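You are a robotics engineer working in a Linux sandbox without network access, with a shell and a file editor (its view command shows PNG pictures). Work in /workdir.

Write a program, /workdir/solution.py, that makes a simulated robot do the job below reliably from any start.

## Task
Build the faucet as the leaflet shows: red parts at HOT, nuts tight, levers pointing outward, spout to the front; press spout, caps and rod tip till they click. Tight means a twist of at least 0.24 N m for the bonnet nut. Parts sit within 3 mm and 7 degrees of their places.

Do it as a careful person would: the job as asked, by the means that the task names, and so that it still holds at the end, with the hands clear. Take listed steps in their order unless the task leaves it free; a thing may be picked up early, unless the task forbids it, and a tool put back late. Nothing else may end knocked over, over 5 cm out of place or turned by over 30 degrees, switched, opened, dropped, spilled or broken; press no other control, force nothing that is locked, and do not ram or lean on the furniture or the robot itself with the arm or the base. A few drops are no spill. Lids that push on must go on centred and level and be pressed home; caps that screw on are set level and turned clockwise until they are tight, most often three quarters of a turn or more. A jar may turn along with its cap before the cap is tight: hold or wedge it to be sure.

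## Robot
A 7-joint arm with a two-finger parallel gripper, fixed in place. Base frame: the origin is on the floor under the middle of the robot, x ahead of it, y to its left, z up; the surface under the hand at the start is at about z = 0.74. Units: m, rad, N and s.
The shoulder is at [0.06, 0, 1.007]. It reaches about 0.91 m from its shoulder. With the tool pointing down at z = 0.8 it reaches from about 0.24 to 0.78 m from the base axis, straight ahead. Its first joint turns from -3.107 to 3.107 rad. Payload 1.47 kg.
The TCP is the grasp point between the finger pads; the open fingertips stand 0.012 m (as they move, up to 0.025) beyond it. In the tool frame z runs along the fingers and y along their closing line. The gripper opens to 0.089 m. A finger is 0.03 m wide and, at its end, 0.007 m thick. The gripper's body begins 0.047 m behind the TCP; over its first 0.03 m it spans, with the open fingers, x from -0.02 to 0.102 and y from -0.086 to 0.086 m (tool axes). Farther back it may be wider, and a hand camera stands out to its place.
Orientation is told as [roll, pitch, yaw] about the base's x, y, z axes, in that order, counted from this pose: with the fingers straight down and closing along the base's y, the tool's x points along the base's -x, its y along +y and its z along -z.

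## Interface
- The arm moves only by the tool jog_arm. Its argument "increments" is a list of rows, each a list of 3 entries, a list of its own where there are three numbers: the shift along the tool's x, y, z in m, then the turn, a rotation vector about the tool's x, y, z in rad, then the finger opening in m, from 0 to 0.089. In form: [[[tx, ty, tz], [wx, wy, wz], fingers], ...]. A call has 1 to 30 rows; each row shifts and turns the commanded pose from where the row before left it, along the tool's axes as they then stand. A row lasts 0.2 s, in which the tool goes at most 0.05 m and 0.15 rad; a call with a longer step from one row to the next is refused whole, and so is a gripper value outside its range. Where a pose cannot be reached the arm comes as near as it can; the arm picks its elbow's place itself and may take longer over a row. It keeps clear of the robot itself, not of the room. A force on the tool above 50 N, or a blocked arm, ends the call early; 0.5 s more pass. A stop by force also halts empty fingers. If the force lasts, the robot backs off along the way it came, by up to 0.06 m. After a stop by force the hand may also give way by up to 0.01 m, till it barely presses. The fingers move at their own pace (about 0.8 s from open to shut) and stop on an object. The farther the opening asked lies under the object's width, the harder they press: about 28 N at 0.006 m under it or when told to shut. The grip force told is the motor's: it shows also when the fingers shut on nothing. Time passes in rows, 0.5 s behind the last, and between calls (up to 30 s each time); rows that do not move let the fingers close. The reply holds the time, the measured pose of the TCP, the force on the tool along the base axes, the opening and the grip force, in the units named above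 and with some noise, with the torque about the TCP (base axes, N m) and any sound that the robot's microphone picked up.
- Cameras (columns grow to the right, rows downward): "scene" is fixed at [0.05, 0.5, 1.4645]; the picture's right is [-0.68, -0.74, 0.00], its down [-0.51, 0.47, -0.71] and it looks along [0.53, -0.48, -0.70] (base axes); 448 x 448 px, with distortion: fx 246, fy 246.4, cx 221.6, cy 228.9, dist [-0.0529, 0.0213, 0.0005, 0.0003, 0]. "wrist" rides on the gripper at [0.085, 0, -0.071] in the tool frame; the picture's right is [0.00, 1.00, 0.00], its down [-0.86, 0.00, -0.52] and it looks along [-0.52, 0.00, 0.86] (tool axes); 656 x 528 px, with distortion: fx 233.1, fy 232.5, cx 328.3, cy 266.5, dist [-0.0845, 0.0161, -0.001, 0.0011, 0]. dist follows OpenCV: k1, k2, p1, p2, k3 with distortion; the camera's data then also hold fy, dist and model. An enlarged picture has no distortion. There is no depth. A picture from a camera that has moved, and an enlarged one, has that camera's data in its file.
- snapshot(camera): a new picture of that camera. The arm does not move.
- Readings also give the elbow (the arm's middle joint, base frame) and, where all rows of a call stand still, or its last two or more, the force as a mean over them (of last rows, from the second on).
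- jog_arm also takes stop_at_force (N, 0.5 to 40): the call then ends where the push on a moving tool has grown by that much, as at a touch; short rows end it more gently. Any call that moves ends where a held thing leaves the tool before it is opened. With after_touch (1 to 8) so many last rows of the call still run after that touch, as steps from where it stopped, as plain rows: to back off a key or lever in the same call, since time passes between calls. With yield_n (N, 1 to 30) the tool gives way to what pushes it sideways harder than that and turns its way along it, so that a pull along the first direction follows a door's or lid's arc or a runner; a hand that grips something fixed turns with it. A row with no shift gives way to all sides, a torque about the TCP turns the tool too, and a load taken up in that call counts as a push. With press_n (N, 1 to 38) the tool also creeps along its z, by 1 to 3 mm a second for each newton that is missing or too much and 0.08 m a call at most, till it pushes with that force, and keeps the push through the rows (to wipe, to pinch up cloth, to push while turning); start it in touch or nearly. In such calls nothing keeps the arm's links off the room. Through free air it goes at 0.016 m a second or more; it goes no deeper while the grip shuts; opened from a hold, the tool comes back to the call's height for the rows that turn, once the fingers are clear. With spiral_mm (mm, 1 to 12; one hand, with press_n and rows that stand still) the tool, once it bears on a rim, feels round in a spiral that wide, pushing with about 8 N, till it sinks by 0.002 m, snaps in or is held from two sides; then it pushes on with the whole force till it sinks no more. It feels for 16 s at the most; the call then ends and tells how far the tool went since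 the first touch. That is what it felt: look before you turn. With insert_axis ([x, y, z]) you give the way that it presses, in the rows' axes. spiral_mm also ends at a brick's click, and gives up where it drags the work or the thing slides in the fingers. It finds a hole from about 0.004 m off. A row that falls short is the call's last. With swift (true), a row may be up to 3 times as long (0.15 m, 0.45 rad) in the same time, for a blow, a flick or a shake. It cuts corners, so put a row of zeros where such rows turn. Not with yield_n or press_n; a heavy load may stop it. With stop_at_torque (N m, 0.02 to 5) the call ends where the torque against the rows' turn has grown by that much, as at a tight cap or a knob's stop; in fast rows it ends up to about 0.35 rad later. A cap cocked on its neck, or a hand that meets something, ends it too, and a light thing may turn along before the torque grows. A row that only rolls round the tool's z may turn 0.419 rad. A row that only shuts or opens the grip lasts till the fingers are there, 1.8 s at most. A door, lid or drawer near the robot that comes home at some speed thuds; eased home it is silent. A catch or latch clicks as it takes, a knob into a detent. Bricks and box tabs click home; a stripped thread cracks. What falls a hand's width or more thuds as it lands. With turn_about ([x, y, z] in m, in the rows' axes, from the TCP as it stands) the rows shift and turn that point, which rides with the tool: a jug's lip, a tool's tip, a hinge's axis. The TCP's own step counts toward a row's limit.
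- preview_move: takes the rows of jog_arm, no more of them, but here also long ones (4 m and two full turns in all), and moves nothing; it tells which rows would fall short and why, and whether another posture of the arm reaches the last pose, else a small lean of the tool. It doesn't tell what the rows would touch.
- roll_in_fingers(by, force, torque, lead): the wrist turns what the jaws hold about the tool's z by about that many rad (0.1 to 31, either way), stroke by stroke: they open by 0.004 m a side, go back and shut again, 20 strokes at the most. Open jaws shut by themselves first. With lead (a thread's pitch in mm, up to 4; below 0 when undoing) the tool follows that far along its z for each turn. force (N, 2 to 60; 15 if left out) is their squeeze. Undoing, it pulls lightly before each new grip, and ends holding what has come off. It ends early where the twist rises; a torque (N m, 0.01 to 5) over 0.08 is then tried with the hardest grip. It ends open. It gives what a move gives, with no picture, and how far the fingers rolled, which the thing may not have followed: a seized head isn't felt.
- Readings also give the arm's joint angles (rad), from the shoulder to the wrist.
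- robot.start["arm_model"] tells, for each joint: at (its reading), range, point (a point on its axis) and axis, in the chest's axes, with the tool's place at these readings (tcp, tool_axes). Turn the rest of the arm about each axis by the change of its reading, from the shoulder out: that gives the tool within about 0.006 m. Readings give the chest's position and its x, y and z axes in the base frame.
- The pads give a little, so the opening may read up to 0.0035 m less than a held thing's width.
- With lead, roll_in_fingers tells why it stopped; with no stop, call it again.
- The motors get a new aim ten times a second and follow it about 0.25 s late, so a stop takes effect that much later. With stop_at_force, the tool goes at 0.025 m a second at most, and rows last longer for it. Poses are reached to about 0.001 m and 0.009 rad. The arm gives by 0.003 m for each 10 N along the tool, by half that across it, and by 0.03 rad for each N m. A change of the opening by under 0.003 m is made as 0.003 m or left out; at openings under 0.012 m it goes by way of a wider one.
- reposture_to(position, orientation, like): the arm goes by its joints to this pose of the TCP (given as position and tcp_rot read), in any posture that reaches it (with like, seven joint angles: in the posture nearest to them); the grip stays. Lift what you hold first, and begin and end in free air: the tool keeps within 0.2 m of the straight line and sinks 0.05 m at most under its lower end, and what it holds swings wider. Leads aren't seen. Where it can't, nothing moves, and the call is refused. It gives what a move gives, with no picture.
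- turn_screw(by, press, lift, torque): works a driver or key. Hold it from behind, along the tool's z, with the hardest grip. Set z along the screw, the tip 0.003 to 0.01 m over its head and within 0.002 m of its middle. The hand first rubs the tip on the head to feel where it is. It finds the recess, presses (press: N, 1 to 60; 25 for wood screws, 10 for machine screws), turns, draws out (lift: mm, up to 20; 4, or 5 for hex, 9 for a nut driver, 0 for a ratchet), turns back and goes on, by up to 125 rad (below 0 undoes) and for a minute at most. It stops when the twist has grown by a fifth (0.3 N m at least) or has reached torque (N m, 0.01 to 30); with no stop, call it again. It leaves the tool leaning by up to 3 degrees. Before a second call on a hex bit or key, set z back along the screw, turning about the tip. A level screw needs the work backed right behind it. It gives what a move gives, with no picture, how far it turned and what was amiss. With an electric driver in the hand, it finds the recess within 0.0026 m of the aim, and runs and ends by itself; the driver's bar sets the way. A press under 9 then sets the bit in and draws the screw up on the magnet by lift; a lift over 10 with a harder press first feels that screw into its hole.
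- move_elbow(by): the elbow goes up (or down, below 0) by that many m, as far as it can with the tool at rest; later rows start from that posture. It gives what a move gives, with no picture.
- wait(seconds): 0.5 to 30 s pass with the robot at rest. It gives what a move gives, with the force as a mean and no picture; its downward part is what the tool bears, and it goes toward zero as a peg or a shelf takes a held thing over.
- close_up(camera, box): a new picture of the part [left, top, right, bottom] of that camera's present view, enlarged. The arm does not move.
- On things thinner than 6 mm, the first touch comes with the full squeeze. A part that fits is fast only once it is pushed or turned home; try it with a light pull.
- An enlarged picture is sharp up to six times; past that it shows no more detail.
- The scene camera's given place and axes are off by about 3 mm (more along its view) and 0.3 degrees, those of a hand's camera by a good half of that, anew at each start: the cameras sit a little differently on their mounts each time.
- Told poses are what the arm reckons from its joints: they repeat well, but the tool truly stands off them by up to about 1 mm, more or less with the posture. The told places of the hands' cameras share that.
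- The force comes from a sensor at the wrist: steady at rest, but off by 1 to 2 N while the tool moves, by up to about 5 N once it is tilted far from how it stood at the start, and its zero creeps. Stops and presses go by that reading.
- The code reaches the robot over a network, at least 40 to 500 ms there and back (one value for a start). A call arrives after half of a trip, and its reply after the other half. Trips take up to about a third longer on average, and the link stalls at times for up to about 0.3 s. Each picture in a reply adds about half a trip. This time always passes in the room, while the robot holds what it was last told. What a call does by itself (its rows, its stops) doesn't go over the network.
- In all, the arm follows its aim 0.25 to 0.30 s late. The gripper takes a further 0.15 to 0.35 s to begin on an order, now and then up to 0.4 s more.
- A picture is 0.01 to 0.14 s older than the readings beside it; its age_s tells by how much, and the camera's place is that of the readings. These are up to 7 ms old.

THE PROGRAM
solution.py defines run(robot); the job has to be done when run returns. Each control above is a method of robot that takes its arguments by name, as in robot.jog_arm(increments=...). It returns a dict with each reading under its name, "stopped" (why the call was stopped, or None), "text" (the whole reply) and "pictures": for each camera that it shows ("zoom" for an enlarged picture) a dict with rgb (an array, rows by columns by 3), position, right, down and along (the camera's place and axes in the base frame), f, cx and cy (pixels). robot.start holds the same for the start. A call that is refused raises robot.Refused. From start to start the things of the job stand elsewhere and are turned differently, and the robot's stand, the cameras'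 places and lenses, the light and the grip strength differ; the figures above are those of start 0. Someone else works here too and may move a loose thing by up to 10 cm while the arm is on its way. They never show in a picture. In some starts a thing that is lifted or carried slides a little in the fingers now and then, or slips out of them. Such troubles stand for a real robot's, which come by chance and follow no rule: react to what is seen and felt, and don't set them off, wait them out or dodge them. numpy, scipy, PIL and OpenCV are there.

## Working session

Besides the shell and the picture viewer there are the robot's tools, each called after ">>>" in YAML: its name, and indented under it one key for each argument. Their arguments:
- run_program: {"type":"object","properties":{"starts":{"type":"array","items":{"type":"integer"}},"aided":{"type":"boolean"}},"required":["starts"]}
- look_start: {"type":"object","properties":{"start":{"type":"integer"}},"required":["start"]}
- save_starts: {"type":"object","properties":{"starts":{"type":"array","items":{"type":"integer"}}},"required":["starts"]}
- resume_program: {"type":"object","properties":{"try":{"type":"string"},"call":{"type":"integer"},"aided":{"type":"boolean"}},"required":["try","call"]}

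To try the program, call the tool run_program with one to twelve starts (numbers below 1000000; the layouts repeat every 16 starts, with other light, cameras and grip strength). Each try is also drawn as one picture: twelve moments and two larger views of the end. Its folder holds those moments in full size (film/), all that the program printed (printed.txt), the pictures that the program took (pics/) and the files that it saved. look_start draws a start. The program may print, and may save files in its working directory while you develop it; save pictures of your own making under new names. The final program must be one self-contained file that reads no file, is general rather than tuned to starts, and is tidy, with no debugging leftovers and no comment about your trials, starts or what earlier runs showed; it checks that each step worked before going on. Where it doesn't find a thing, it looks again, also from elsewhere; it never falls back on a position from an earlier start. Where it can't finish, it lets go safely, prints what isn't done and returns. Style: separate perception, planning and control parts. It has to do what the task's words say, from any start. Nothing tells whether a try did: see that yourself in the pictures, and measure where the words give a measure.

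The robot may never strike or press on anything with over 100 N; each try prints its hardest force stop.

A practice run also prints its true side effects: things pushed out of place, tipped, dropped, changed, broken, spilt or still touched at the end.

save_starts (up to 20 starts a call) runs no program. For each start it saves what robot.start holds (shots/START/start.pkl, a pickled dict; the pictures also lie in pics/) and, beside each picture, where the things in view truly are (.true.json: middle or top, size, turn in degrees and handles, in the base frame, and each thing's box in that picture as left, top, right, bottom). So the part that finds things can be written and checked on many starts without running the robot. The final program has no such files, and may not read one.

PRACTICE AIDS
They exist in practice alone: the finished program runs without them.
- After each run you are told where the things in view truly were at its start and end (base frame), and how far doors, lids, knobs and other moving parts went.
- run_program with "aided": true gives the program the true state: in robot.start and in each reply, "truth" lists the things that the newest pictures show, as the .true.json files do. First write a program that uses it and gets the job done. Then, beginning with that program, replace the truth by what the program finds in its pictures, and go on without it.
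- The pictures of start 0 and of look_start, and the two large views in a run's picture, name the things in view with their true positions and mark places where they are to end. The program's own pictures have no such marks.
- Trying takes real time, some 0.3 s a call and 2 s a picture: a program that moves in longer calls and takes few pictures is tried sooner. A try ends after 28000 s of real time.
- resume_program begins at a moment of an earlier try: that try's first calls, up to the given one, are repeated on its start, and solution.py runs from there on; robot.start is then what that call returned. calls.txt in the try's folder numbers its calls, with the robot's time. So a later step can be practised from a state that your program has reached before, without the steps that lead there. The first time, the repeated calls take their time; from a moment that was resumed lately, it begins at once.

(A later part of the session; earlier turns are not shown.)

>>> run_program:
  starts: [5,6,7,9,12,15,14]
  aided: true

```text
start 5: the program ran to its end; ended at 275 s after 165 calls; force stops 0; side effects: none; picture: runs/023_start5/film.png
truly, at the start (base frame, m): red cartridge middle [0.661, 0.322, 0.785], turned -45.0 degrees; chrome bell cover middle [0.718, 0.182, 0.771], turned 82.0 degrees; faucet lever middle [0.548, 0.152, 0.757], turned -45.0 degrees; blue cartridge middle [0.378, 0.605, 0.785], turned -45.0 degrees; chrome bell cover middle [0.277, 0.757, 0.771], turned 90.0 degrees; faucet lever middle [0.209, 0.492, 0.757], turned 135.0 degrees; black base ring middle [0.165, 0.641, 0.754], turned -144.0 degrees; black base ring middle [0.297, 0.417, 0.754], turned -31.0 degrees; black base ring middle [0.465, 0.262, 0.754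], turned 100.0 degrees; drain lift rod middle [0.233, 0.615, 0.794], turned -45.0 degrees; bonnet nut middle [0.714, 0.269, 0.758], turned -45.0 degrees; red index cap middle [0.665, 0.372, 0.755], turned 147.0 degrees; bonnet nut middle [0.322, 0.672, 0.758], turned 132.0 degrees; blue index cap middle [0.212, 0.423, 0.755], turned -38.0 degrees; faucet spout middle [0.63, 0.109, 0.765], turned -37.0 degrees; brass rod tip middle [0.416, 0.317, 0.757], turned -124.0 degrees
truly, at the end (base frame, m): red cartridge middle [0.661, 0.322, 0.785], turned -45.0 degrees; chrome bell cover middle [0.718, 0.182, 0.771], turned 82.0 degrees; faucet lever middle [0.548, 0.152, 0.757], turned -45.0 degrees; blue cartridge middle [0.378, 0.605, 0.785], turned -45.0 degrees; chrome bell cover middle [0.277, 0.757, 0.771], turned 90.0 degrees; black base ring middle [0.165, 0.641, 0.754], turned -144.0 degrees; black base ring middle [0.297, 0.417, 0.754], turned -31.0 degrees; black base ring middle [0.484, 0.428, 0.774], turned 117.0 degrees; drain lift rod middle [0.511, 0.456, 0.814], turned -78.0 degrees; bonnet nut middle [0.714, 0.269, 0.758], turned -45.0 degrees; red index cap middle [0.665, 0.372, 0.755], turned 147.0 degrees; bonnet nut middle [0.322, 0.672, 0.758], turned 132.0 degrees; faucet spout middle [0.456, 0.399, 0.834], turned -45.0 degrees; brass rod tip middle [0.512, 0.459, 0.862], turned -118.0 degrees; faucet deck middle [0.484, 0.428, 0.777], turned -45.0 degrees; faucet parts board middle [0.442, 0.385, 0.756], turned -45.0 degrees
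.1] tilt 0 yaw -45.0
[66|132]   plan cost 0.01 grip-lean 0 lean 0 roll -0.02 at [ 0.   0.  86.8] open 22 (0.6s)
[68|136]   take rod s=0.75 d(tool)=[ 0.  -0.5  0.2] r=[-0.2 -0.2  0.1] err [0.4 0.3 0.9] tilt 0 yaw -45.0
[74|144]     grip 8.0 of 8.0 F [-0.3  0.2  0.2] 27.4N
[77|149]   in_hand rod s=0.69 d(tool)=[-0.5  0.1 -0.1] r=[ 0.   0.7 -0. ] err [-0.2 -1.1  0.9] tilt 0 yaw -78.0
[78|149]   insert guide s=0.77 d(tool)=[0.6 0.5 0. ] r=[-0. -0.  0.] 
[88|161]   check rod s=0.76 d(tool)=[-0.1  0.5 -0.2] r=[-0.1 -0.2  0. ] err [ 0.3 -0.7  1.5] tilt 0 yaw -78.0
[88|161] STEP tip (guide) real 278s
[92|168]   locate tip s=0.80 at [416.  316.7 749.3] moved [-1.  -1.1 -3.3] tilt 0.2 yaw -6 err [ 0.  -0.3  0.3] tilt 0 yaw -124.0
[92|168]   plan cost 0.01 grip-lean 0 lean 0 roll 0.04 at [ 0.  0. 27.] open 30 (0.3s)
[94|171]   take tip s=0.83 d(tool)=[ 0.8  0.3 -1.2] r=[ 0.1 -0.1  0.1] err [0.8 0.1 1.5] tilt 0 yaw -124.0
[97|176]     grip 16.1 of 16.0 F [-0.  -0.2  0.3] 27.6N
[100|180]   in_hand tip s=0.58 d(tool)=[ 0.2  0.1 -0.5] r=[0.1 0.  0.5] err [0.9 0.1 2. ] tilt 1 yaw -119.0
[101|180]   insert rod s=0.73 d(tool)=[0.3 0.2 0. ] r=[-0.  -0.   0.1] err [ 0.4 -0.1  0.5] tilt 0 yaw -78.0
[107|186]     touch [0.7 0.5 3. ] F [0.2 0.1 0.4]
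[112|191]     pressed 12 rest F [0.3 0.2 0.8] z 0.8844
[121|203]     touch [ 0.2 -0.6  3.4] F [0.1 0.2 0.9]
[128|209]     heard snap F [0.5, 0.1, 24.2]
[129|212]     pressed 42 rest F [0.2 0.3 1. ] z 0.8951
[132|214]   check tip s=0.87 d(tool)=[ 0.9  0.4 -1.9] r=[ 0.1 -0.3 -0.3] err [0.9 0.2 2.3] tilt 0 yaw -118.0
[132|214] STEP spout (stub) real 368s
[136|222]   locate spout s=0.71 at [665.4  51.  771.7] moved [-0.7 -1.3 -0.6] tilt 95.5 yaw 69 err [ 0.8 -4.   1.2] tilt 96 yaw -37.0
[136|222]   plan cost 3.72 grip-lean 33 lean 62 roll -0.50 at [13.1  0.  54.1] open 43 (8.1s)
[138|235]   take spout s=0.70 d(tool)=[ 0.3 -0.2 -0.7] r=[ 0.2  0.3 -0.2] err [ 0.4 -3.6  1.8] tilt 96 yaw -37.0
[141|243]     grip 29.0 of 28.8 F [-0.  -0.2 -0.2] 28.0N
[144|250]   in_hand spout s=0.78 d(tool)=[ 0.3 -0.  -1. ] r=[-0.2  0.2  0.2] err [ 1.1  3.7 -0.6] tilt 0 yaw -45.0
[145|250]   insert stub s=0.78 d(tool)=[ 1.1  0.4 -0.7] r=[-0. -0. -0.] 
[149|256]     touch [0.3 0.  2.4] F [-0.1 -0.1  1.9]
[157|264]     heard snap F [1.4, 1.9, 26.9]
[158|266]     pressed 42 rest F [-2.2 -1.1  3.2] z 0.8283
[162|270]   check spout s=0.73 d(tool)=[ 0.6 -0.1 -0.5] r=[-0.3 -0.2 -0.4] err [ 1.9  2.7 -1.6] tilt 0 yaw -45.0
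The faucet is built.
[165|275] END real 455s

start 6: the program ran to its end; ended at 227 s after 150 calls; force stops 0; side effects: none; picture: runs/023_start6/film.png
truly, at the start (base frame, m): red cartridge middle [0.626, 0.287, 0.785], turned -45.0 degrees; chrome bell cover middle [0.752, 0.074, 0.762], turned 150.0 degrees; faucet lever middle [0.513, 0.117, 0.757], turned -45.0 degrees; blue cartridge middle [0.343, 0.569, 0.785], turned -45.0 degrees; chrome bell cover middle [0.193, 0.656, 0.771], turned -4.0 degrees; faucet lever middle [0.157, 0.444, 0.757], turned -154.0 degrees; black base ring middle [0.083, 0.469, 0.754], turned 36.0 degrees; black base ring middle [0.292, 0.394, 0.754], turned 152.0 degrees; black base ring middle [0.464, 0.199, 0.754], turned 59.0 degrees; drain lift rod middle [0.198, 0.58, 0.794], turned -45.0 degrees; bonnet nut middle [0.679, 0.234, 0.758], turned -45.0 degrees; red index cap middle [0.334, 0.246, 0.755], turned 116.0 degrees; bonnet nut middle [0.29, 0.622, 0.758], turned -45.0 degrees; blue index cap middle [0.058, 0.523, 0.755], turned 131.0 degrees; faucet spout middle [0.59, 0.088, 0.765], turned -65.0 degrees; brass rod tip middle [0.415, 0.292, 0.757], turned 75.0 degrees
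truly, at the end (base frame, m): red cartridge middle [0.626, 0.287, 0.785], turned -45.0 degrees; chrome bell cover middle [0.752, 0.074, 0.762], turned 150.0 degrees; faucet lever middle [0.513, 0.117, 0.757], turned -45.0 degrees; blue cartridge middle [0.343, 0.569, 0.785], turned -45.0 degrees; chrome bell cover middle [0.193, 0.656, 0.771], turned -4.0 degrees; faucet lever middle [0.157, 0.444, 0.757], turned -154.0 degrees; black base ring middle [0.083, 0.469, 0.754], turned 36.0 degrees; black base ring middle [0.449, 0.393, 0.774], turned 137.0 degrees; black base ring middle [0.464, 0.199, 0.754], turned 59.0 degrees; drain lift rod middle [0.198, 0.58, 0.794], turned -45.0 degrees; bonnet nut middle [0.679, 0.234, 0.758], turned -45.0 degrees; red index cap middle [0.334, 0.246, 0.755], turned 116.0 degrees; bonnet nut middle [0.29, 0.622, 0.758], turned -45.0 degrees; blue index cap middle [0.058, 0.523, 0.755], turned 131.0 degrees; faucet spout middle [0.59, 0.088, 0.765], turned -65.0 degrees; brass rod tip middle [0.415, 0.292, 0.757], turned 75.0 degrees
uch [1.  1.1 5.1] F [0.5 0.6 0.6]
[72|142]     touch [ 0.  -0.6  7.3] F [ 0.1  0.4 -1.6]
[76|147]     touch [0.4 0.1 7.1] F [0.8 0.1 0.5]
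[80|151]     touch [0.3 0.8 6.8] F [0.1 0.  0.5]
[84|155]   in_hand ring s=0.78 d(tool)=[ 0.1 -0.  -0.2] r=[ 0.1  3.6 -0.6] err [1.2 1.6 3.1] tilt 4 yaw 137.0
[85|155]   insert stub s=0.29 d(tool)=[-0.1  0.1  0. ] r=[-0. -0. -0.] 
[89|162]     touch [-0.4 -0.   8.6] F [-0.3 -0.3  0.6]
[95|168]     touch [1.  1.2 5.7] F [ 2.4  2.1 -1.1]
[98|171]     touch [-0.1  0.3  8.6] F [-0.4 -0.1  0.6]
[104|177]     touch [ 0.2 -0.   8.5] F [ 0.2 -0.2  0.4]
[107|180]     touch [0.4 0.5 7.3] F [0.2 0.8 0.6]
[113|186]     touch [0.3 0.4 5.8] F [ 0.7  1.2 -0.7]
[119|192]     touch [-0.3 -0.4  8.4] F [ 0.2  0.1 -0.3]
[122|196]     touch [1.1 0.4 6.1] F [0.6 0.4 1.1]
[128|201]     touch [0.3 0.4 7.8] F [-0.1 -0.2  0.6]
[134|208]     touch [0.7 0.6 6.4] F [-0.1  0.1  0.7]
[139|212]     touch [ 0.3 -0.2  7.4] F [ 0.6 -0.2  0.7]
[141|215] TROUBLE the ring does not go down at [0.449 0.393 0.848] in ['run', '_fit2', 'run', 'place', 'insert']
ring (stub): the ring does not go down
[142|216] TROUBLE there is no place to put the ring down at [0.448 0.393 0.888] in ['run', '_fit2', 'run', 'recover', 'put_down']
ring (stub): there is no place to put the ring down
[143|217] TROUBLE there is no place to put the ring down at [0.448 0.393 0.928] in ['run', '_fit2', 'run', 'recover', 'put_down']
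ring (stub): there is no place to put the ring down
[144|219] TROUBLE there is no place to put the ring down at [0.448 0.393 0.968] in ['run', '_fit2', 'run', 'recover', 'put_down']
ring (stub): there is no place to put the ring down
[145|220] TROUBLE there is no place to put the ring down at [0.448 0.394 1.008] in ['run', '_fit2', 'run', 'recover', 'put_down']
ring (stub): there is no place to put the ring down
[146|221] TROUBLE there is no place to put the ring down at [0.448 0.393 1.049] in ['run', '_fit2', 'run', 'recover', 'put_down']
ring (stub): there is no place to put the ring down
[147|222] TROUBLE there is no place to put the ring down at [0.448 0.393 1.088] in ['run', '_fit2', 'run', 'recover', 'put_down']
ring (stub): there is no place to put the ring down
[147|222] TROUBLE ring (stub) failed again and again at [0.448 0.393 1.088] in ['<module>', 'run', 'run', '_fit2', 'run']
Stopped: ring (stub) failed again and again. Not done: ring (stub), rod (guide), tip (guide), spout (stub).
[148|222]     heard thud F [-0.1, 0.4, 0.0]
[150|227] END real 376s

start 7: the program ran to its end; ended at 317 s after 159 calls; force stops 0; side effects: none; picture: runs/023_start7/film.png
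truly, at the start (base frame, m): red cartridge middle [0.661, 0.251, 0.785], turned -45.0 degrees; chrome bell cover middle [0.667, 0.15, 0.771], turned -87.0 degrees; faucet lever middle [0.548, 0.081, 0.757], turned -45.0 degrees; blue cartridge middle [0.378, 0.534, 0.785], turned -45.0 degrees; chrome bell cover middle [0.255, 0.697, 0.768], turned -62.0 degrees; faucet lever middle [0.23, 0.418, 0.757], turned 86.0 degrees; black base ring middle [0.257, 0.257, 0.752], turned -9.0 degrees; black base ring middle [0.339, 0.368, 0.754], turned 123.0 degrees; black base ring middle [0.484, 0.131, 0.754], turned 148.0 degrees; drain lift rod middle [0.233, 0.544, 0.794], turned -45.0 degrees; bonnet nut middle [0.714, 0.198, 0.758], turned -45.0 degrees; red index cap middle [0.521, 0.186, 0.755], turned -108.0 degrees; bonnet nut middle [0.325, 0.587, 0.758], turned -45.0 degrees; blue index cap middle [0.107, 0.543, 0.751], turned 149.0 degrees; faucet spout middle [0.639, 0.079, 0.765], turned -107.0 degrees; brass rod tip middle [0.456, 0.276, 0.757], turned 12.0 degrees
truly, at the end (base frame, m): red cartridge middle [0.661, 0.251, 0.785], turned -45.0 degrees; chrome bell cover middle [0.667, 0.15, 0.771], turned -87.0 degrees; faucet lever middle [0.548, 0.081, 0.757], turned -45.0 degrees; blue cartridge middle [0.378, 0.534, 0.785], turned -45.0 degrees; chrome bell cover middle [0.255, 0.698, 0.768], turned -62.0 degrees; faucet lever middle [0.23, 0.418, 0.757], turned 86.0 degrees; black base ring middle [0.256, 0.256, 0.752], turned -9.0 degrees; black base ring middle [0.485, 0.357, 0.774], turned 107.0 degrees; black base ring middle [0.484, 0.131, 0.754], turned 148.0 degrees; drain lift rod middle [0.511, 0.383, 0.814], turned -80.0 degrees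; bonnet nut middle [0.714, 0.198, 0.758], turned -45.0 degrees; red index cap middle [0.521, 0.186, 0.755], turned -108.0 degrees; bonnet nut middle [0.325, 0.587, 0.758], turned -45.0 degrees; blue index cap middle [0.107, 0.544, 0.75], turned 152.0 degrees; faucet spout middle [0.456, 0.328, 0.834], turned -44.0 degrees; brass rod tip middle [0.511, 0.383, 0.862], turned -10.0 degrees
 0 yaw -45.0
[74|167]   plan cost 0.01 grip-lean 0 lean 0 roll 0.04 at [ 0.   0.  86.8] open 22 (0.5s)
[76|172]   take rod s=0.78 d(tool)=[-0.3  0.5  0.2] r=[ 0.  -0.1  0.2] err [ 0.  -0.   0.2] tilt 0 yaw -45.0
[79|178]     grip 7.9 of 8.0 F [0.2 0.4 0.4] 28.1N
[82|183]   in_hand rod s=0.63 d(tool)=[-0.4 -0.2  0.5] r=[-0.   0.3  0.1] err [-0.7 -0.5  0.2] tilt 0 yaw -80.0
[83|183]   insert guide s=0.78 d(tool)=[-0.3  0.9  0. ] r=[-0. -0.  0.] 
[87|191]     touch [0.  0.9 1.9] F [0.2 0.3 0.8]
[91|196]   check rod s=0.76 d(tool)=[-0.3  0.2  0.7] r=[-0.1  0.   1.4] err [-1.   0.2 -0.1] tilt 0 yaw -80.0
[91|196] STEP tip (guide) real 310s
[95|204]   locate tip s=0.79 at [456.1 277.2 749.1] moved [0.5 0.2 1.7] tilt 0.2 yaw -9 err [0.1 1.2 0.1] tilt 0 yaw 12.0
[95|204]   plan cost 0.29 grip-lean 0 lean 0 roll 0.47 at [ 6. -0. 27.] open 30 (1.3s)
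[97|208]   take tip s=0.85 d(tool)=[-0.5 -0.2  0.4] r=[-0.1  0.   0.1] err [-0.3  0.8 -0.3] tilt 0 yaw 12.0
[102|216]     grip 16.1 of 16.0 F [ 0.6  0.  -0.1] 27.6N
[105|220]   in_hand tip s=0.65 d(tool)=[-0.7 -0.2  0.5] r=[-0.   0.3 -0.1] err [-0.8  0.1 -0.4] tilt 0 yaw -10.0
[106|220]   insert rod s=0.78 d(tool)=[-0.3  0.3  0. ] r=[-0. -0.  0.] err [-0.9  0.2 -0.2] tilt 0 yaw -80.0
[113|230]     pressed 12 rest F [0.1 0.7 2.9] z 0.8814
[119|239]     touch [0.3 0.5 3.6] F [-0.2 -0.1  0.9]
[125|245]     heard snap F [0.4, 0.4, 22.1]
[126|248]     pressed 42 rest F [-0.2 -0.2  1. ] z 0.8942
[129|251]   check tip s=0.88 d(tool)=[-0.2  0.2 -0.1] r=[ 0.  -0.1  0. ] err [-0.9  0.3 -0.6] tilt 0 yaw -10.0
[129|251] STEP spout (stub) real 394s
[133|260]   locate spout s=0.70 at [595.9  27.7 771.4] moved [-0.2 -0.2  0. ] tilt 96.3 yaw -1 err [-3.6 -0.9 -0.1] tilt 96 yaw -107.0
[133|260]   plan cost 4.51 grip-lean 45 lean 51 roll -1.76 at [21.2  0.  52. ] open 43 (5.8s)
[135|273]   take spout s=0.66 d(tool)=[ 0.4 -0.3  0.7] r=[-0.   0.1  0. ] err [-3.4 -1.8 -0.3] tilt 96 yaw -107.0
[138|281]     grip 28.8 of 28.8 F [-0.5 -0.1 -0.3] 27.7N
[142|291]   in_hand spout s=0.78 d(tool)=[-0.2 -0.3  0.3] r=[0.3 1.1 0.4] err [ 2.6  2.4 -1.7] tilt 0 yaw -45.0
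[143|291]   insert stub s=0.81 d(tool)=[-0.4  0.1  0.4] r=[ 0. -0.  0.] 
[147|299]     touch [ 0.2 -0.1  1.7] F [-0.1 -0.1  2.1]
[151|303]     heard snap F [0.1, -2.1, 18.6]
[152|305]     pressed 42 rest F [ 1.4 -2.1  3.9] z 0.8306
[156|311]   check spout s=0.70 d(tool)=[-0.5  0.2 -0.1] r=[-0.2  1.1 -1. ] err [ 1.9  3.  -3.1] tilt 0 yaw -44.0
The faucet is built.
[159|317] END real 473s

start 9: the program ran to its end; ended at 365 s after 201 calls; force stops 0; side effects: none; picture: runs/023_start9/film.png
truly, at the start (base frame, m): red cartridge middle [0.626, 0.286, 0.785], turned -45.0 degrees; chrome bell cover middle [0.757, 0.136, 0.77], turned -148.0 degrees; faucet lever middle [0.513, 0.117, 0.757], turned -45.0 degrees; blue cartridge middle [0.343, 0.569, 0.785], turned -45.0 degrees; chrome bell cover middle [0.11, 0.602, 0.771], turned 153.0 degrees; faucet lever middle [0.173, 0.456, 0.757], turned 135.0 degrees; black base ring middle [0.008, 0.498, 0.75], turned 82.0 degrees; black base ring middle [0.231, 0.353, 0.754], turned 161.0 degrees; black base ring middle [0.617, 0.352, 0.754], turned -135.0 degrees; drain lift rod middle [0.198, 0.58, 0.794], turned -45.0 degrees; bonnet nut middle [0.679, 0.233, 0.758], turned -45.0 degrees; red index cap middle [0.466, 0.251, 0.755], turned -92.0 degrees; bonnet nut middle [0.29, 0.622, 0.758], turned -45.0 degrees; blue index cap middle [0.226, 0.679, 0.755], turned 34.0 degrees; faucet spout middle [0.627, 0.08, 0.765], turned 48.0 degrees; brass rod tip middle [0.306, 0.384, 0.757], turned -47.0 degrees
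truly, at the end (base frame, m): red cartridge middle [0.626, 0.286, 0.785], turned -45.0 degrees; chrome bell cover middle [0.757, 0.136, 0.77], turned -148.0 degrees; blue cartridge middle [0.343, 0.569, 0.785], turned -45.0 degrees; chrome bell cover middle [0.11, 0.602, 0.771], turned 153.0 degrees; faucet lever middle [0.173, 0.456, 0.757], turned 135.0 degrees; black base ring middle [0.008, 0.498, 0.75], turned 82.0 degrees; black base ring middle [0.231, 0.353, 0.754], turned 161.0 degrees; black base ring middle [0.449, 0.393, 0.774], turned -162.0 degrees; drain lift rod middle [0.475, 0.419, 0.814], turned -72.0 degrees; bonnet nut middle [0.679, 0.233, 0.758], turned -45.0 degrees; red index cap middle [0.466, 0.251, 0.755], turned -92.0 degrees; bonnet nut middle [0.29, 0.622, 0.758], turned -45.0 degrees; blue index cap middle [0.226, 0.679, 0.755], turned 34.0 degrees; faucet spout middle [0.42, 0.364, 0.834], turned -45.0 degrees; brass rod tip middle [0.475, 0.419, 0.862], turned -53.0 degrees; faucet deck middle [0.449, 0.392, 0.777], turned -45.0 degrees
 err [-0.2  0.5  0.8] tilt 0 yaw -47.0
[115|226]     grip 16.0 of 16.0 F [-0.1  0.3  0.1] 27.8N
[118|230]   in_hand tip s=0.55 d(tool)=[ 0.1 -0.1  0.5] r=[-0.3  0.5  0.1] err [0.3 0.3 0.3] tilt 1 yaw -53.0
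[119|230]   insert rod s=0.68 d(tool)=[-0.1 -0.4  0. ] r=[-0. -0. -0.] err [-0.1  0.2  0.1] tilt 0 yaw -72.0
[127|239]     pressed 12 rest F [ 0.1 -0.2  3.6] z 0.8824
[136|252]     touch [-0.5  0.1  3.2] F [-0.2 -0.1  0.9]
[141|256]     heard snap F [-0.1, 0.1, 17.9]
[142|259]     pressed 42 rest F [0. 0. 1.] z 0.8945
[145|263]   check tip s=0.80 d(tool)=[ 0.5 -0.3 -0.9] r=[ 0.1 -0.2  0.5] err [0.3 0.6 0.5] tilt 0 yaw -53.0
[145|263] STEP spout (stub) real 398s
[149|271]   locate spout s=0.59 at [626.4  12.6 771.2] moved [-0.1  0.2 -0. ] tilt 96.2 yaw 143 err [ 1.4 -3.3  0.5] tilt 96 yaw 58.0
[149|271]   no plan (6.1s)
[153|283]   locate peg s=0.43 at [633.1  95.7 750.9] moved [-1.4 -0.   1.5] tilt 1.5 yaw -3 
[153|283]   locate peg s=0.51 at [633.5  95.4 751.3] moved [ 0.  -0.2  0.5] tilt 2.7 yaw -3 
[153|283]   locate peg s=0.22 at [646.1  84.2 750.3] moved [ 0.6 -0.5  0.1] tilt 1.0 yaw -7 
[153|283]   no plan (0.0s)
[153|283]   no plan (0.0s)
[153|283]   plan cost 2.23 grip-lean 96 lean 0 roll 0.84 at [-43.3   0.    8.2] open 43 (0.0s)
[155|288]   take spout s=0.61 d(tool)=[-0.  -0.5 -0.1] r=[-0.  -0.1  0.1] err [ 0.9 -3.   0.6] tilt 96 yaw 58.0
[160|296]     grip 29.4 of 28.8 F [-0.2 -0.3  0.2] 27.8N
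[163|302]   in_hand spout s=0.61 d(tool)=[ 0.3 -0.3  0.1] r=[-0.1 -0.3 -0. ] err [-2.7  0.4  1.7] tilt 96 yaw -50.0
[166|308]     touch [-0.4 -0.   4.4] F [ 0.1  0.2 -0.1]
[172|317]   locate spout s=0.61 at [521.9 212.7 772.4] moved [-0.  -0.7 -1.2] tilt 96.1 yaw 27 err [-3.5  0.8  0.9] tilt 96 yaw -47.0
[172|317]   plan cost 4.05 grip-lean 33 lean 63 roll 1.73 at [13.1  0.  54.1] open 43 (0.0s)
[174|322]   take spout s=0.60 d(tool)=[ 0.4  0.1 -0.6] r=[-0.   0.2 -0. ] err [-3.3  0.5  1.6] tilt 96 yaw -47.0
[178|330]     grip 29.1 of 28.8 F [-0.1 -0.2  0.1] 28.0N
[181|339]   in_hand spout s=0.75 d(tool)=[-0.3 -0.3  0. ] r=[ 0.1 -0.   0.2] err [ 3.   2.2 -1.9] tilt 0 yaw -45.0
[182|339]   insert stub s=0.70 d(tool)=[ 0.8 -0.5 -0.5] r=[0. 0. 0.] 
[188|348]     touch [-0.1  0.1  1.8] F [ 0.1 -0.3  0. ]
[193|352]     heard snap F [2.8, 0.6, 21.3]
[194|355]     pressed 42 rest F [-1.2 -2.1  1.5] z 0.8316
[198|360]   check spout s=0.65 d(tool)=[ 0.3 -0.2 -0.2] r=[-0.5 -0.6 -0.7] err [ 3.1  2.4 -2.1] tilt 0 yaw -45.0
The faucet is built.
[201|365] END real 515s

start 12: the program ran to its end; ended at 351 s after 193 calls; force stops 0; side effects: none; picture: runs/023_start12/film.png
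truly, at the start (base frame, m): red cartridge middle [0.626, 0.357, 0.785], turned -45.0 degrees; chrome bell cover middle [0.799, 0.211, 0.762], turned 99.0 degrees; faucet lever middle [0.528, 0.199, 0.757], turned 117.0 degrees; blue cartridge middle [0.343, 0.64, 0.785], turned -45.0 degrees; chrome bell cover middle [0.013, 0.601, 0.768], turned -123.0 degrees; faucet lever middle [0.173, 0.527, 0.757], turned 135.0 degrees; black base ring middle [0.114, 0.489, 0.754], turned -35.0 degrees; black base ring middle [0.419, 0.226, 0.754], turned 95.0 degrees; black base ring middle [0.562, 0.28, 0.754], turned -45.0 degrees; drain lift rod middle [0.198, 0.651, 0.794], turned -45.0 degrees; bonnet nut middle [0.684, 0.294, 0.758], turned 58.0 degrees; red index cap middle [0.469, 0.32, 0.755], turned -146.0 degrees; bonnet nut middle [0.29, 0.693, 0.758], turned -45.0 degrees; blue index cap middle [0.111, 0.665, 0.755], turned -48.0 degrees; faucet spout middle [0.608, 0.115, 0.765], turned 50.0 degrees; brass rod tip middle [0.317, 0.34, 0.757], turned 174.0 degrees
truly, at the end (base frame, m): red cartridge middle [0.626, 0.357, 0.785], turned -45.0 degrees; chrome bell cover middle [0.799, 0.211, 0.762], turned 99.0 degrees; faucet lever middle [0.528, 0.199, 0.757], turned 117.0 degrees; chrome bell cover middle [0.013, 0.601, 0.768], turned -124.0 degrees; faucet lever middle [0.173, 0.527, 0.757], turned 135.0 degrees; black base ring middle [0.114, 0.489, 0.754], turned -35.0 degrees; black base ring middle [0.419, 0.226, 0.754], turned 95.0 degrees; black base ring middle [0.449, 0.464, 0.774], turned 3.0 degrees; drain lift rod middle [0.476, 0.49, 0.814], turned -71.0 degrees; bonnet nut middle [0.684, 0.294, 0.758], turned 58.0 degrees; red index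 cap middle [0.469, 0.32, 0.755], turned -146.0 degrees; blue index cap middle [0.111, 0.665, 0.755], turned -48.0 degrees; faucet spout middle [0.42, 0.435, 0.834], turned -46.0 degrees; brass rod tip middle [0.476, 0.49, 0.862], turned -160.0 degrees; faucet deck middle [0.449, 0.463, 0.777], turned -45.0 degrees; faucet parts board middle [0.406, 0.421, 0.756], turned -45.0 degrees
00]), ('blue cartridge', 0.63, [51, 201]), ('red cap', 1.11, [-87, -116]), ('blue cap', 1.04, [-95, 381]), ('ring', 0.92, [-216, 255]), ('ring', 0.86, [-189, -146]), ('lever', 0.84, [-129, -242]), ('lever', 0.8, [-148, 241]), ('tip', 0.92, [-197, -45]), ('spout', 0.65, [-131, -361]), ('bell', 0.78, [-209, 405]), ('bell', 0.62, [69, -426])] missing []
[115|231]   locate blue cartridge s=0.75 at [342.9 639.8 748.7] moved [ 0.  -1.  -0.3] tilt 0.1 yaw 135 err [-0.1 -0.2  0.2] tilt 0 yaw -45.0
[119|241]   locate bell s=0.70 at [799.4 210.9 739.8] moved [ 0.   0.1 -0.3] tilt 0.1 yaw 9 err [ 0.3 -0.   0.3] tilt 0 yaw 99.0
[123|248]   locate tip s=0.75 at [340.9 290.4 748.8] moved [-0.9 -1.1 -0.2] tilt 0.5 yaw -12 err [-0.1 -0.6 -0.2] tilt 0 yaw 173.0
[123|248]   plan cost 0.04 grip-lean 0 lean 1 roll -0.31 at [ 0.  0. 27.] open 30 (0.1s)
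[125|253]   take tip s=0.83 d(tool)=[-0.8 -0.2  1.2] r=[-0.1  0.1  0.2] err [-0.8 -0.8 -1.4] tilt 0 yaw 173.0
[131|260]     grip 16.1 of 16.0 F [-0.2  0.2  0.1] 28.0N
[134|264]   in_hand tip s=0.57 d(tool)=[-0.1 -0.1 -0.2] r=[-0.1  0.4  0. ] err [-1.  -0.2 -0.6] tilt 1 yaw -160.0
[135|264]   insert rod s=0.70 d(tool)=[-0.2 -0.5 -0. ] r=[-0.  -0.   0.1] err [-0.4 -0.6 -0.2] tilt 0 yaw -71.0
[145|274]     pressed 12 rest F [-0.1  0.   2.9] z 0.8814
[154|287]     touch [ 0.3 -0.1  3.3] F [0.4 0.2 0.5]
[159|291]     heard snap F [0.0, -0.9, 16.0]
[160|293]     pressed 42 rest F [0.2 0.1 0.6] z 0.8942
[163|297]   check tip s=0.84 d(tool)=[-0.2  0.2 -0.1] r=[0.1 0.1 0.4] err [ 0.1 -0.9 -0.9] tilt 0 yaw -160.0
[163|297] STEP spout (stub) real 462s
[167|305]   locate spout s=0.68 at [668.1 145.4 771.8] moved [-0.1 -0.4 -0.8] tilt 96.4 yaw 155 err [ 3.8  0.  -0.1] tilt 96 yaw 50.0
[167|305]   plan cost 3.79 grip-lean 33 lean 63 roll 0.96 at [13.1  0.  54.1] open 43 (6.0s)
[169|315]   take spout s=0.65 d(tool)=[-0.3  0.5  0.5] r=[ 0.2 -0.1  0.1] err [ 4.4  0.1 -0.5] tilt 96 yaw 50.0
[172|323]     grip 29.1 of 28.8 F [ 0.3 -0.6 -0.1] 27.9N
[175|329]   in_hand spout s=0.77 d(tool)=[-0.7 -0.1  0.5] r=[-0.1  0.9 -0.5] err [ 3.6  1.1 -1.8] tilt 1 yaw -45.0
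[176|329]   insert stub s=0.72 d(tool)=[-1.   0.4  0.7] r=[-0.   0.  -0.1] 
[180|336]     touch [-0.1  0.2  1.1] F [-0.4 -0.3  2.1]
[185|340]     heard snap F [-0.9, -1.7, 21.2]
[186|342]     pressed 42 rest F [-1.2 -2.2  2.2] z 0.8306
[190|346]   check spout s=0.73 d(tool)=[-0.4 -0.1  0.1] r=[-0.2 -0.5 -0.2] err [ 2.9  1.4 -3. ] tilt 0 yaw -46.0
The faucet is built.
[193|351] END real 527s

start 15: the program ran to its end; ended at 378 s after 188 calls; force stops 0; side effects: none; picture: runs/023_start15/film.png
truly, at the start (base frame, m): red cartridge middle [0.732, 0.251, 0.785], turned -45.0 degrees; chrome bell cover middle [0.863, 0.065, 0.762], turned 37.0 degrees; faucet lever middle [0.619, 0.081, 0.757], turned -45.0 degrees; blue cartridge middle [0.449, 0.534, 0.785], turned -45.0 degrees; chrome bell cover middle [0.142, 0.425, 0.767], turned 65.0 degrees; faucet lever middle [0.279, 0.421, 0.757], turned 135.0 degrees; black base ring middle [0.368, 0.258, 0.754], turned -153.0 degrees; black base ring middle [0.344, 0.342, 0.754], turned 61.0 degrees; black base ring middle [0.667, 0.206, 0.754], turned 46.0 degrees; drain lift rod middle [0.304, 0.545, 0.794], turned -45.0 degrees; bonnet nut middle [0.785, 0.198, 0.758], turned -45.0 degrees; red index cap middle [0.555, 0.21, 0.755], turned 28.0 degrees; bonnet nut middle [0.393, 0.601, 0.758], turned 9.0 degrees; blue index cap middle [0.373, 0.539, 0.755], turned 69.0 degrees; faucet spout middle [0.709, 0.031, 0.803], turned -45.0 degrees; brass rod tip middle [0.47, 0.207, 0.757], turned 50.0 degrees
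truly, at the end (base frame, m): red cartridge middle [0.732, 0.251, 0.785], turned -45.0 degrees; chrome bell cover middle [0.863, 0.065, 0.762], turned 37.0 degrees; faucet lever middle [0.619, 0.082, 0.757], turned -45.0 degrees; blue cartridge middle [0.449, 0.534, 0.785], turned -45.0 degrees; chrome bell cover middle [0.142, 0.425, 0.767], turned 64.0 degrees; faucet lever middle [0.279, 0.421, 0.757], turned 135.0 degrees; black base ring middle [0.368, 0.258, 0.754], turned -153.0 degrees; black base ring middle [0.344, 0.342, 0.754], turned 61.0 degrees; black base ring middle [0.555, 0.358, 0.774], turned -13.0 degrees; drain lift rod middle [0.581, 0.384, 0.814], turned -75.0 degrees; bonnet nut middle [0.785, 0.198, 0.758], turned -45.0 degrees; red index cap middle [0.555, 0.21, 0.755], turned 28.0 degrees; bonnet nut middle [0.393, 0.601, 0.758], turned 9.0 degrees; blue index cap middle [0.373, 0.539, 0.755], turned 69.0 degrees; faucet spout middle [0.527, 0.328, 0.834], turned -44.0 degrees; brass rod tip middle [0.581, 0.384, 0.862], turned 53.0 degrees
] 
[88|205]     touch [0.2 0.3 4. ] F [-0.1  0.5  1.2]
[91|209]     touch [-0.  -0.5  3.8] F [-0.3 -0.1  0.4]
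[95|214]     touch [0.3 0.7 3.8] F [-0.4 -0.3  0.6]
[98|219]     touch [-0.2 -0.5  3.8] F [0.6 0.1 1. ]
[101|223]     touch [0.3 0.9 3.7] F [-0.5  0.   0.7]
[105|228]   in_hand rod s=0.65 d(tool)=[-0.2 -0.   1.1] r=[ 0.  -0.9 -0. ] err [ 0.3 -0.4  1.4] tilt 1 yaw -75.0
[106|228]   insert guide s=0.77 d(tool)=[ 0.  -0.3 -0. ] r=[ 0.  0. -0.] 
[110|236]     touch [0.2 0.3 2.8] F [ 0.1 -0.3  0.6]
[114|242]   check rod s=0.77 d(tool)=[-0.2 -0.3  0. ] r=[ 0.1 -0.3  0. ] err [ 0.1 -0.6  1.2] tilt 0 yaw -75.0
[114|242] STEP tip (guide) real 374s
[118|251]   locate tip s=0.81 at [470.7 207.3 749.8] moved [ 0.5 -1.   0.6] tilt 0.1 yaw -3 err [0.7 0.3 0.8] tilt 0 yaw 50.0
[118|251]   plan cost 0.01 grip-lean 0 lean 0 roll 0.00 at [ 0.  0. 27.] open 30 (0.4s)
[120|255]   take tip s=0.84 d(tool)=[-0.1 -0.   0.3] r=[ 0.1 -0.2  0.5] err [0.6 0.3 0.5] tilt 0 yaw 50.0
[123|262]     grip 16.0 of 16.0 F [ 0.1 -0.1 -0.2] 27.7N
[126|266]   in_hand tip s=0.61 d(tool)=[ 0.   0.3 -0.3] r=[0.2 0.1 0.2] err [ 0.4 -0.4  0.6] tilt 0 yaw 53.0
[127|266]   insert rod s=0.68 d(tool)=[-0.1 -0.6 -0. ] r=[ 0. -0. -0.] err [ 0.1 -0.3  0. ] tilt 0 yaw -75.0
[137|281]     pressed 12 rest F [-0.2  0.2  3.6] z 0.8823
[145|296]     touch [-0.3 -0.5  3.5] F [0.3 0.  0.8]
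[150|301]     heard snap F [-0.7, 0.6, 15.0]
[151|304]     pressed 42 rest F [0.3 0.  0.6] z 0.8945
[154|309]   check tip s=0.83 d(tool)=[ 0.4 -0.3 -0.9] r=[ 0.2 -0.2  0.7] err [ 0.6 -0.3  1.3] tilt 0 yaw 53.0
[154|309] STEP spout (stub) real 473s
[158|318]   locate spout s=0.63 at [739.3  61.4 751. ] moved [ 0.2 -1.  -0.7] tilt 3.4 yaw -134 err [ 2.9  3.  -0.8] tilt 3 yaw -44.0
[158|318]   plan cost 0.12 grip-lean 0 lean 3 roll 0.71 at [ 0.   0.  59.7] open 43 (6.5s)
[160|328]   take spout s=0.67 d(tool)=[-0.5  0.  -0.1] r=[-0.2  0.   0.2] err [ 2.6  2.6 -0.7] tilt 3 yaw -44.0
[164|339]     grip 29.2 of 28.8 F [ 0.4 -0.2  0.1] 27.7N
[167|345]   in_hand spout s=0.74 d(tool)=[-0.1 -0.   0.6] r=[-0.4  0.8  0.1] err [ 3.8  2.5 -0.4] tilt 1 yaw -45.0
[168|345]   insert stub s=0.77 d(tool)=[ 0.4  0.4 -0. ] r=[ 0. -0.  0.] 
[174|356]     touch [-0.7  0.7  2.4] F [0.  0.1 0.6]
[180|363]     heard snap F [-0.6, -0.7, 22.9]
[181|366]     pressed 42 rest F [1.3 0.5 2.8] z 0.8397
[185|371]   check spout s=0.72 d(tool)=[0.1 0.3 0.2] r=[ 0.2 -0.1 -0.5] err [ 2.3  2.6 -0.7] tilt 0 yaw -44.0
The faucet is built.
[188|378] END real 558s

start 14: the program ran to its end; ended at 304 s after 173 calls; force stops 0; side effects: none; picture: runs/023_start14/film.png
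truly, at the start (base frame, m): red cartridge middle [0.545, -0.29, 0.785], turned -90.0 degrees; chrome bell cover middle [0.49, -0.421, 0.771], turned 100.0 degrees; faucet lever middle [0.345, -0.33, 0.757], turned -90.0 degrees; blue cartridge middle [0.545, 0.11, 0.785], turned -90.0 degrees; chrome bell cover middle [0.281, 0.224, 0.771], turned -69.0 degrees; faucet lever middle [0.357, 0.149, 0.757], turned -6.0 degrees; black base ring middle [0.456, 0.284, 0.754], turned 105.0 degrees; black base ring middle [0.314, 0.006, 0.754], turned -29.0 degrees; black base ring middle [0.416, -0.295, 0.754], turned -152.0 degrees; drain lift rod middle [0.45, 0.22, 0.794], turned -90.0 degrees; bonnet nut middle [0.545, -0.365, 0.758], turned -90.0 degrees; bonnet nut middle [0.545, 0.185, 0.758], turned -90.0 degrees; blue index cap middle [0.376, 0.299, 0.755], turned 162.0 degrees; faucet spout middle [0.373, -0.43, 0.803], turned -90.0 degrees; brass rod tip middle [0.385, -0.166, 0.757], turned -5.0 degrees
truly, at the end (base frame, m): red cartridge middle [0.545, -0.29, 0.785], turned -90.0 degrees; chrome bell cover middle [0.49, -0.421, 0.771], turned 100.0 degrees; faucet lever middle [0.345, -0.33, 0.757], turned -90.0 degrees; blue cartridge middle [0.545, 0.11, 0.785], turned -90.0 degrees; chrome bell cover middle [0.281, 0.224, 0.771], turned -69.0 degrees; faucet lever middle [0.357, 0.149, 0.757], turned -6.0 degrees; black base ring middle [0.456, 0.284, 0.754], turned 105.0 degrees; black base ring middle [0.496, -0.091, 0.774], turned -46.0 degrees; black base ring middle [0.416, -0.295, 0.754], turned -152.0 degrees; drain lift rod middle [0.532, -0.091, 0.814], turned -131.0 degrees; bonnet nut middle [0.545, -0.365, 0.758], turned -90.0 degrees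; red index cap middle [0.406, -0.233, 0.755], turned 172.0 degrees; bonnet nut middle [0.545, 0.185, 0.758], turned -90.0 degrees; blue index cap middle [0.376, 0.299, 0.755], turned 162.0 degrees; faucet spout middle [0.454, -0.09, 0.834], turned -90.0 degrees; brass rod tip middle [0.532, -0.091, 0.862], turned 8.0 degrees
e rod s=0.71 d(tool)=[-0.3  0.9  0.3] r=[-0.4 -0.1  0.1] err [-0.2  0.1  0.6] tilt 0 yaw -90.0
[82|170]     grip 8.1 of 8.0 F [0.1 0.1 0.1] 28.0N
[85|174]   in_hand rod s=0.63 d(tool)=[-0.3  0.   0.6] r=[0.2 0.2 0.2] err [-0.7 -0.4  1.1] tilt 0 yaw -131.0
[86|174]   insert guide s=0.77 d(tool)=[-0.2  0.8  0. ] r=[ 0.  0. -0.] 
[91|182]     touch [0.1 0.4 2.4] F [0.  0.2 0.7]
[95|186]   check rod s=0.75 d(tool)=[-0.4  0.4  0.6] r=[ 0.1 -0.2  0.7] err [-0.6  0.7  0.3] tilt 0 yaw -131.0
[95|186] STEP tip (guide) real 303s
[99|194]   locate tip s=0.59 at [ 385.5 -165.6  749.2] moved [ 0.6 -0.7 -0.4] tilt 0.6 yaw -14 err [0.5 0.3 0.2] tilt 0 yaw -5.0
[99|194]   plan cost 0.01 grip-lean 0 lean 1 roll 0.06 at [ 0.  0. 27.] open 30 (0.4s)
[101|198]   take tip s=0.80 d(tool)=[-0.8  0.2  0.8] r=[-0.3 -0.3 -0.1] err [-0.3  0.5 -0.7] tilt 0 yaw -5.0
[105|204]     grip 16.1 of 16.0 F [-0.1  0.2  0.1] 27.9N
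[108|208]   in_hand tip s=0.57 d(tool)=[0.1 0.1 0.2] r=[-0.   0.4 -0.1] err [-0.4 -0.3 -1.2] tilt 1 yaw 8.0
[109|208]   insert rod s=0.75 d(tool)=[-0.7  0.7 -0. ] r=[-0. -0.  0.] err [-0.8  0.4 -0.3] tilt 0 yaw -131.0
[112|212]     touch [-0.1  0.3  1. ] F [-0.1  0.2  0.1]
[116|217]     pressed 12 rest F [-0.1  0.4  0.9] z 0.8820
[125|229]     touch [ 1.  -0.2  3.5] F [-0.2 -0.1  0.7]
[131|235]     heard snap F [-0.6, -0.1, 26.4]
[132|238]     pressed 42 rest F [ 0.1 -0.2  0.7] z 0.8941
[135|241]   check tip s=0.82 d(tool)=[-0.3  0.4  0.5] r=[ 0.1 -0.2  0.6] err [-0.5  0.6 -0.5] tilt 0 yaw 8.0
[135|241] STEP spout (stub) real 388s
[139|249]   locate spout s=0.60 at [ 413.9 -429.6  748. ] moved [-0.6 -1.1 -0.5] tilt 0.9 yaw -179 err [ 3.9  0.5 -2.1] tilt 3 yaw -90.0
[139|249]   plan cost 0.12 grip-lean 0 lean 1 roll 0.90 at [ 0.   0.  59.7] open 43 (5.5s)
[141|257]   take spout s=0.64 d(tool)=[ 0.2 -0.3 -0.1] r=[0.3 0.1 0.5] err [ 4.1  0.8 -2. ] tilt 3 yaw -90.0
[145|267]     grip 29.1 of 28.8 F [ 0.2 -0.2  0.2] 27.4N
[148|272]   in_hand spout s=0.69 d(tool)=[-0.1 -0.3  0.6] r=[-0.6  1.1  0.2] err [ 4.   0.2 -1.9] tilt 3 yaw -90.0
[149|272]   insert stub s=0.79 d(tool)=[ 0.4 -0.6  0. ] r=[ 0. -0. -0.] 
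[152|276]     touch [ 0.  -0.4 21.8] F [-0.4  0.1 -0.4]
[156|280]     touch [ 0.3 -0.4 23.5] F [-0.  -0.1 -0.2]
[165|291]     heard snap F [1.4, 0.1, 27.3]
[166|294]     pressed 42 rest F [ 2.3 -1.9  1.6] z 0.8356
[170|299]   check spout s=0.69 d(tool)=[-0.1 -0.3  0.3] r=[ 0.1 -0.8 -0.2] err [ 3.7  0.3 -2.4] tilt 0 yaw -90.0
The faucet is built.
[173|304] END real 472s
```

```bash
cd /workdir; ls; wc -l src/*; cat dev/mkd.sh dev/mk3.sh; cat dev/spout_only.py
```

```text
dev
pics
runs
shots
solution.py
src
start0
  181 src/a_geometry.py
   92 src/a_models.py
  183 src/b_vision.py
  174 src/c_perception.py
  157 src/c_search.py
  253 src/d_planning.py
  131 src/e_control.py
  519 src/f_job.py
 1690 total
cd /workdir; cat src/[a-y]*.py > solution.py; cat >> solution.py; cat dev/debug.py >> solution.py; python3 -m pyflakes solution.py 2>/dev/null | grep -v redefinition; python3 -c "import runpy; runpy.run_path('solution.py')"
cd /workdir; cat src/[a-y]*.py > solution.py; cat >> solution.py
_leaflet = leaflet
def leaflet(hot, cold):
    return [s for s in _leaflet(hot, cold) if s.kind in ("spout", "rod", "tip") or (s.kind, s.fitting) == ("ring", "stub")]
```

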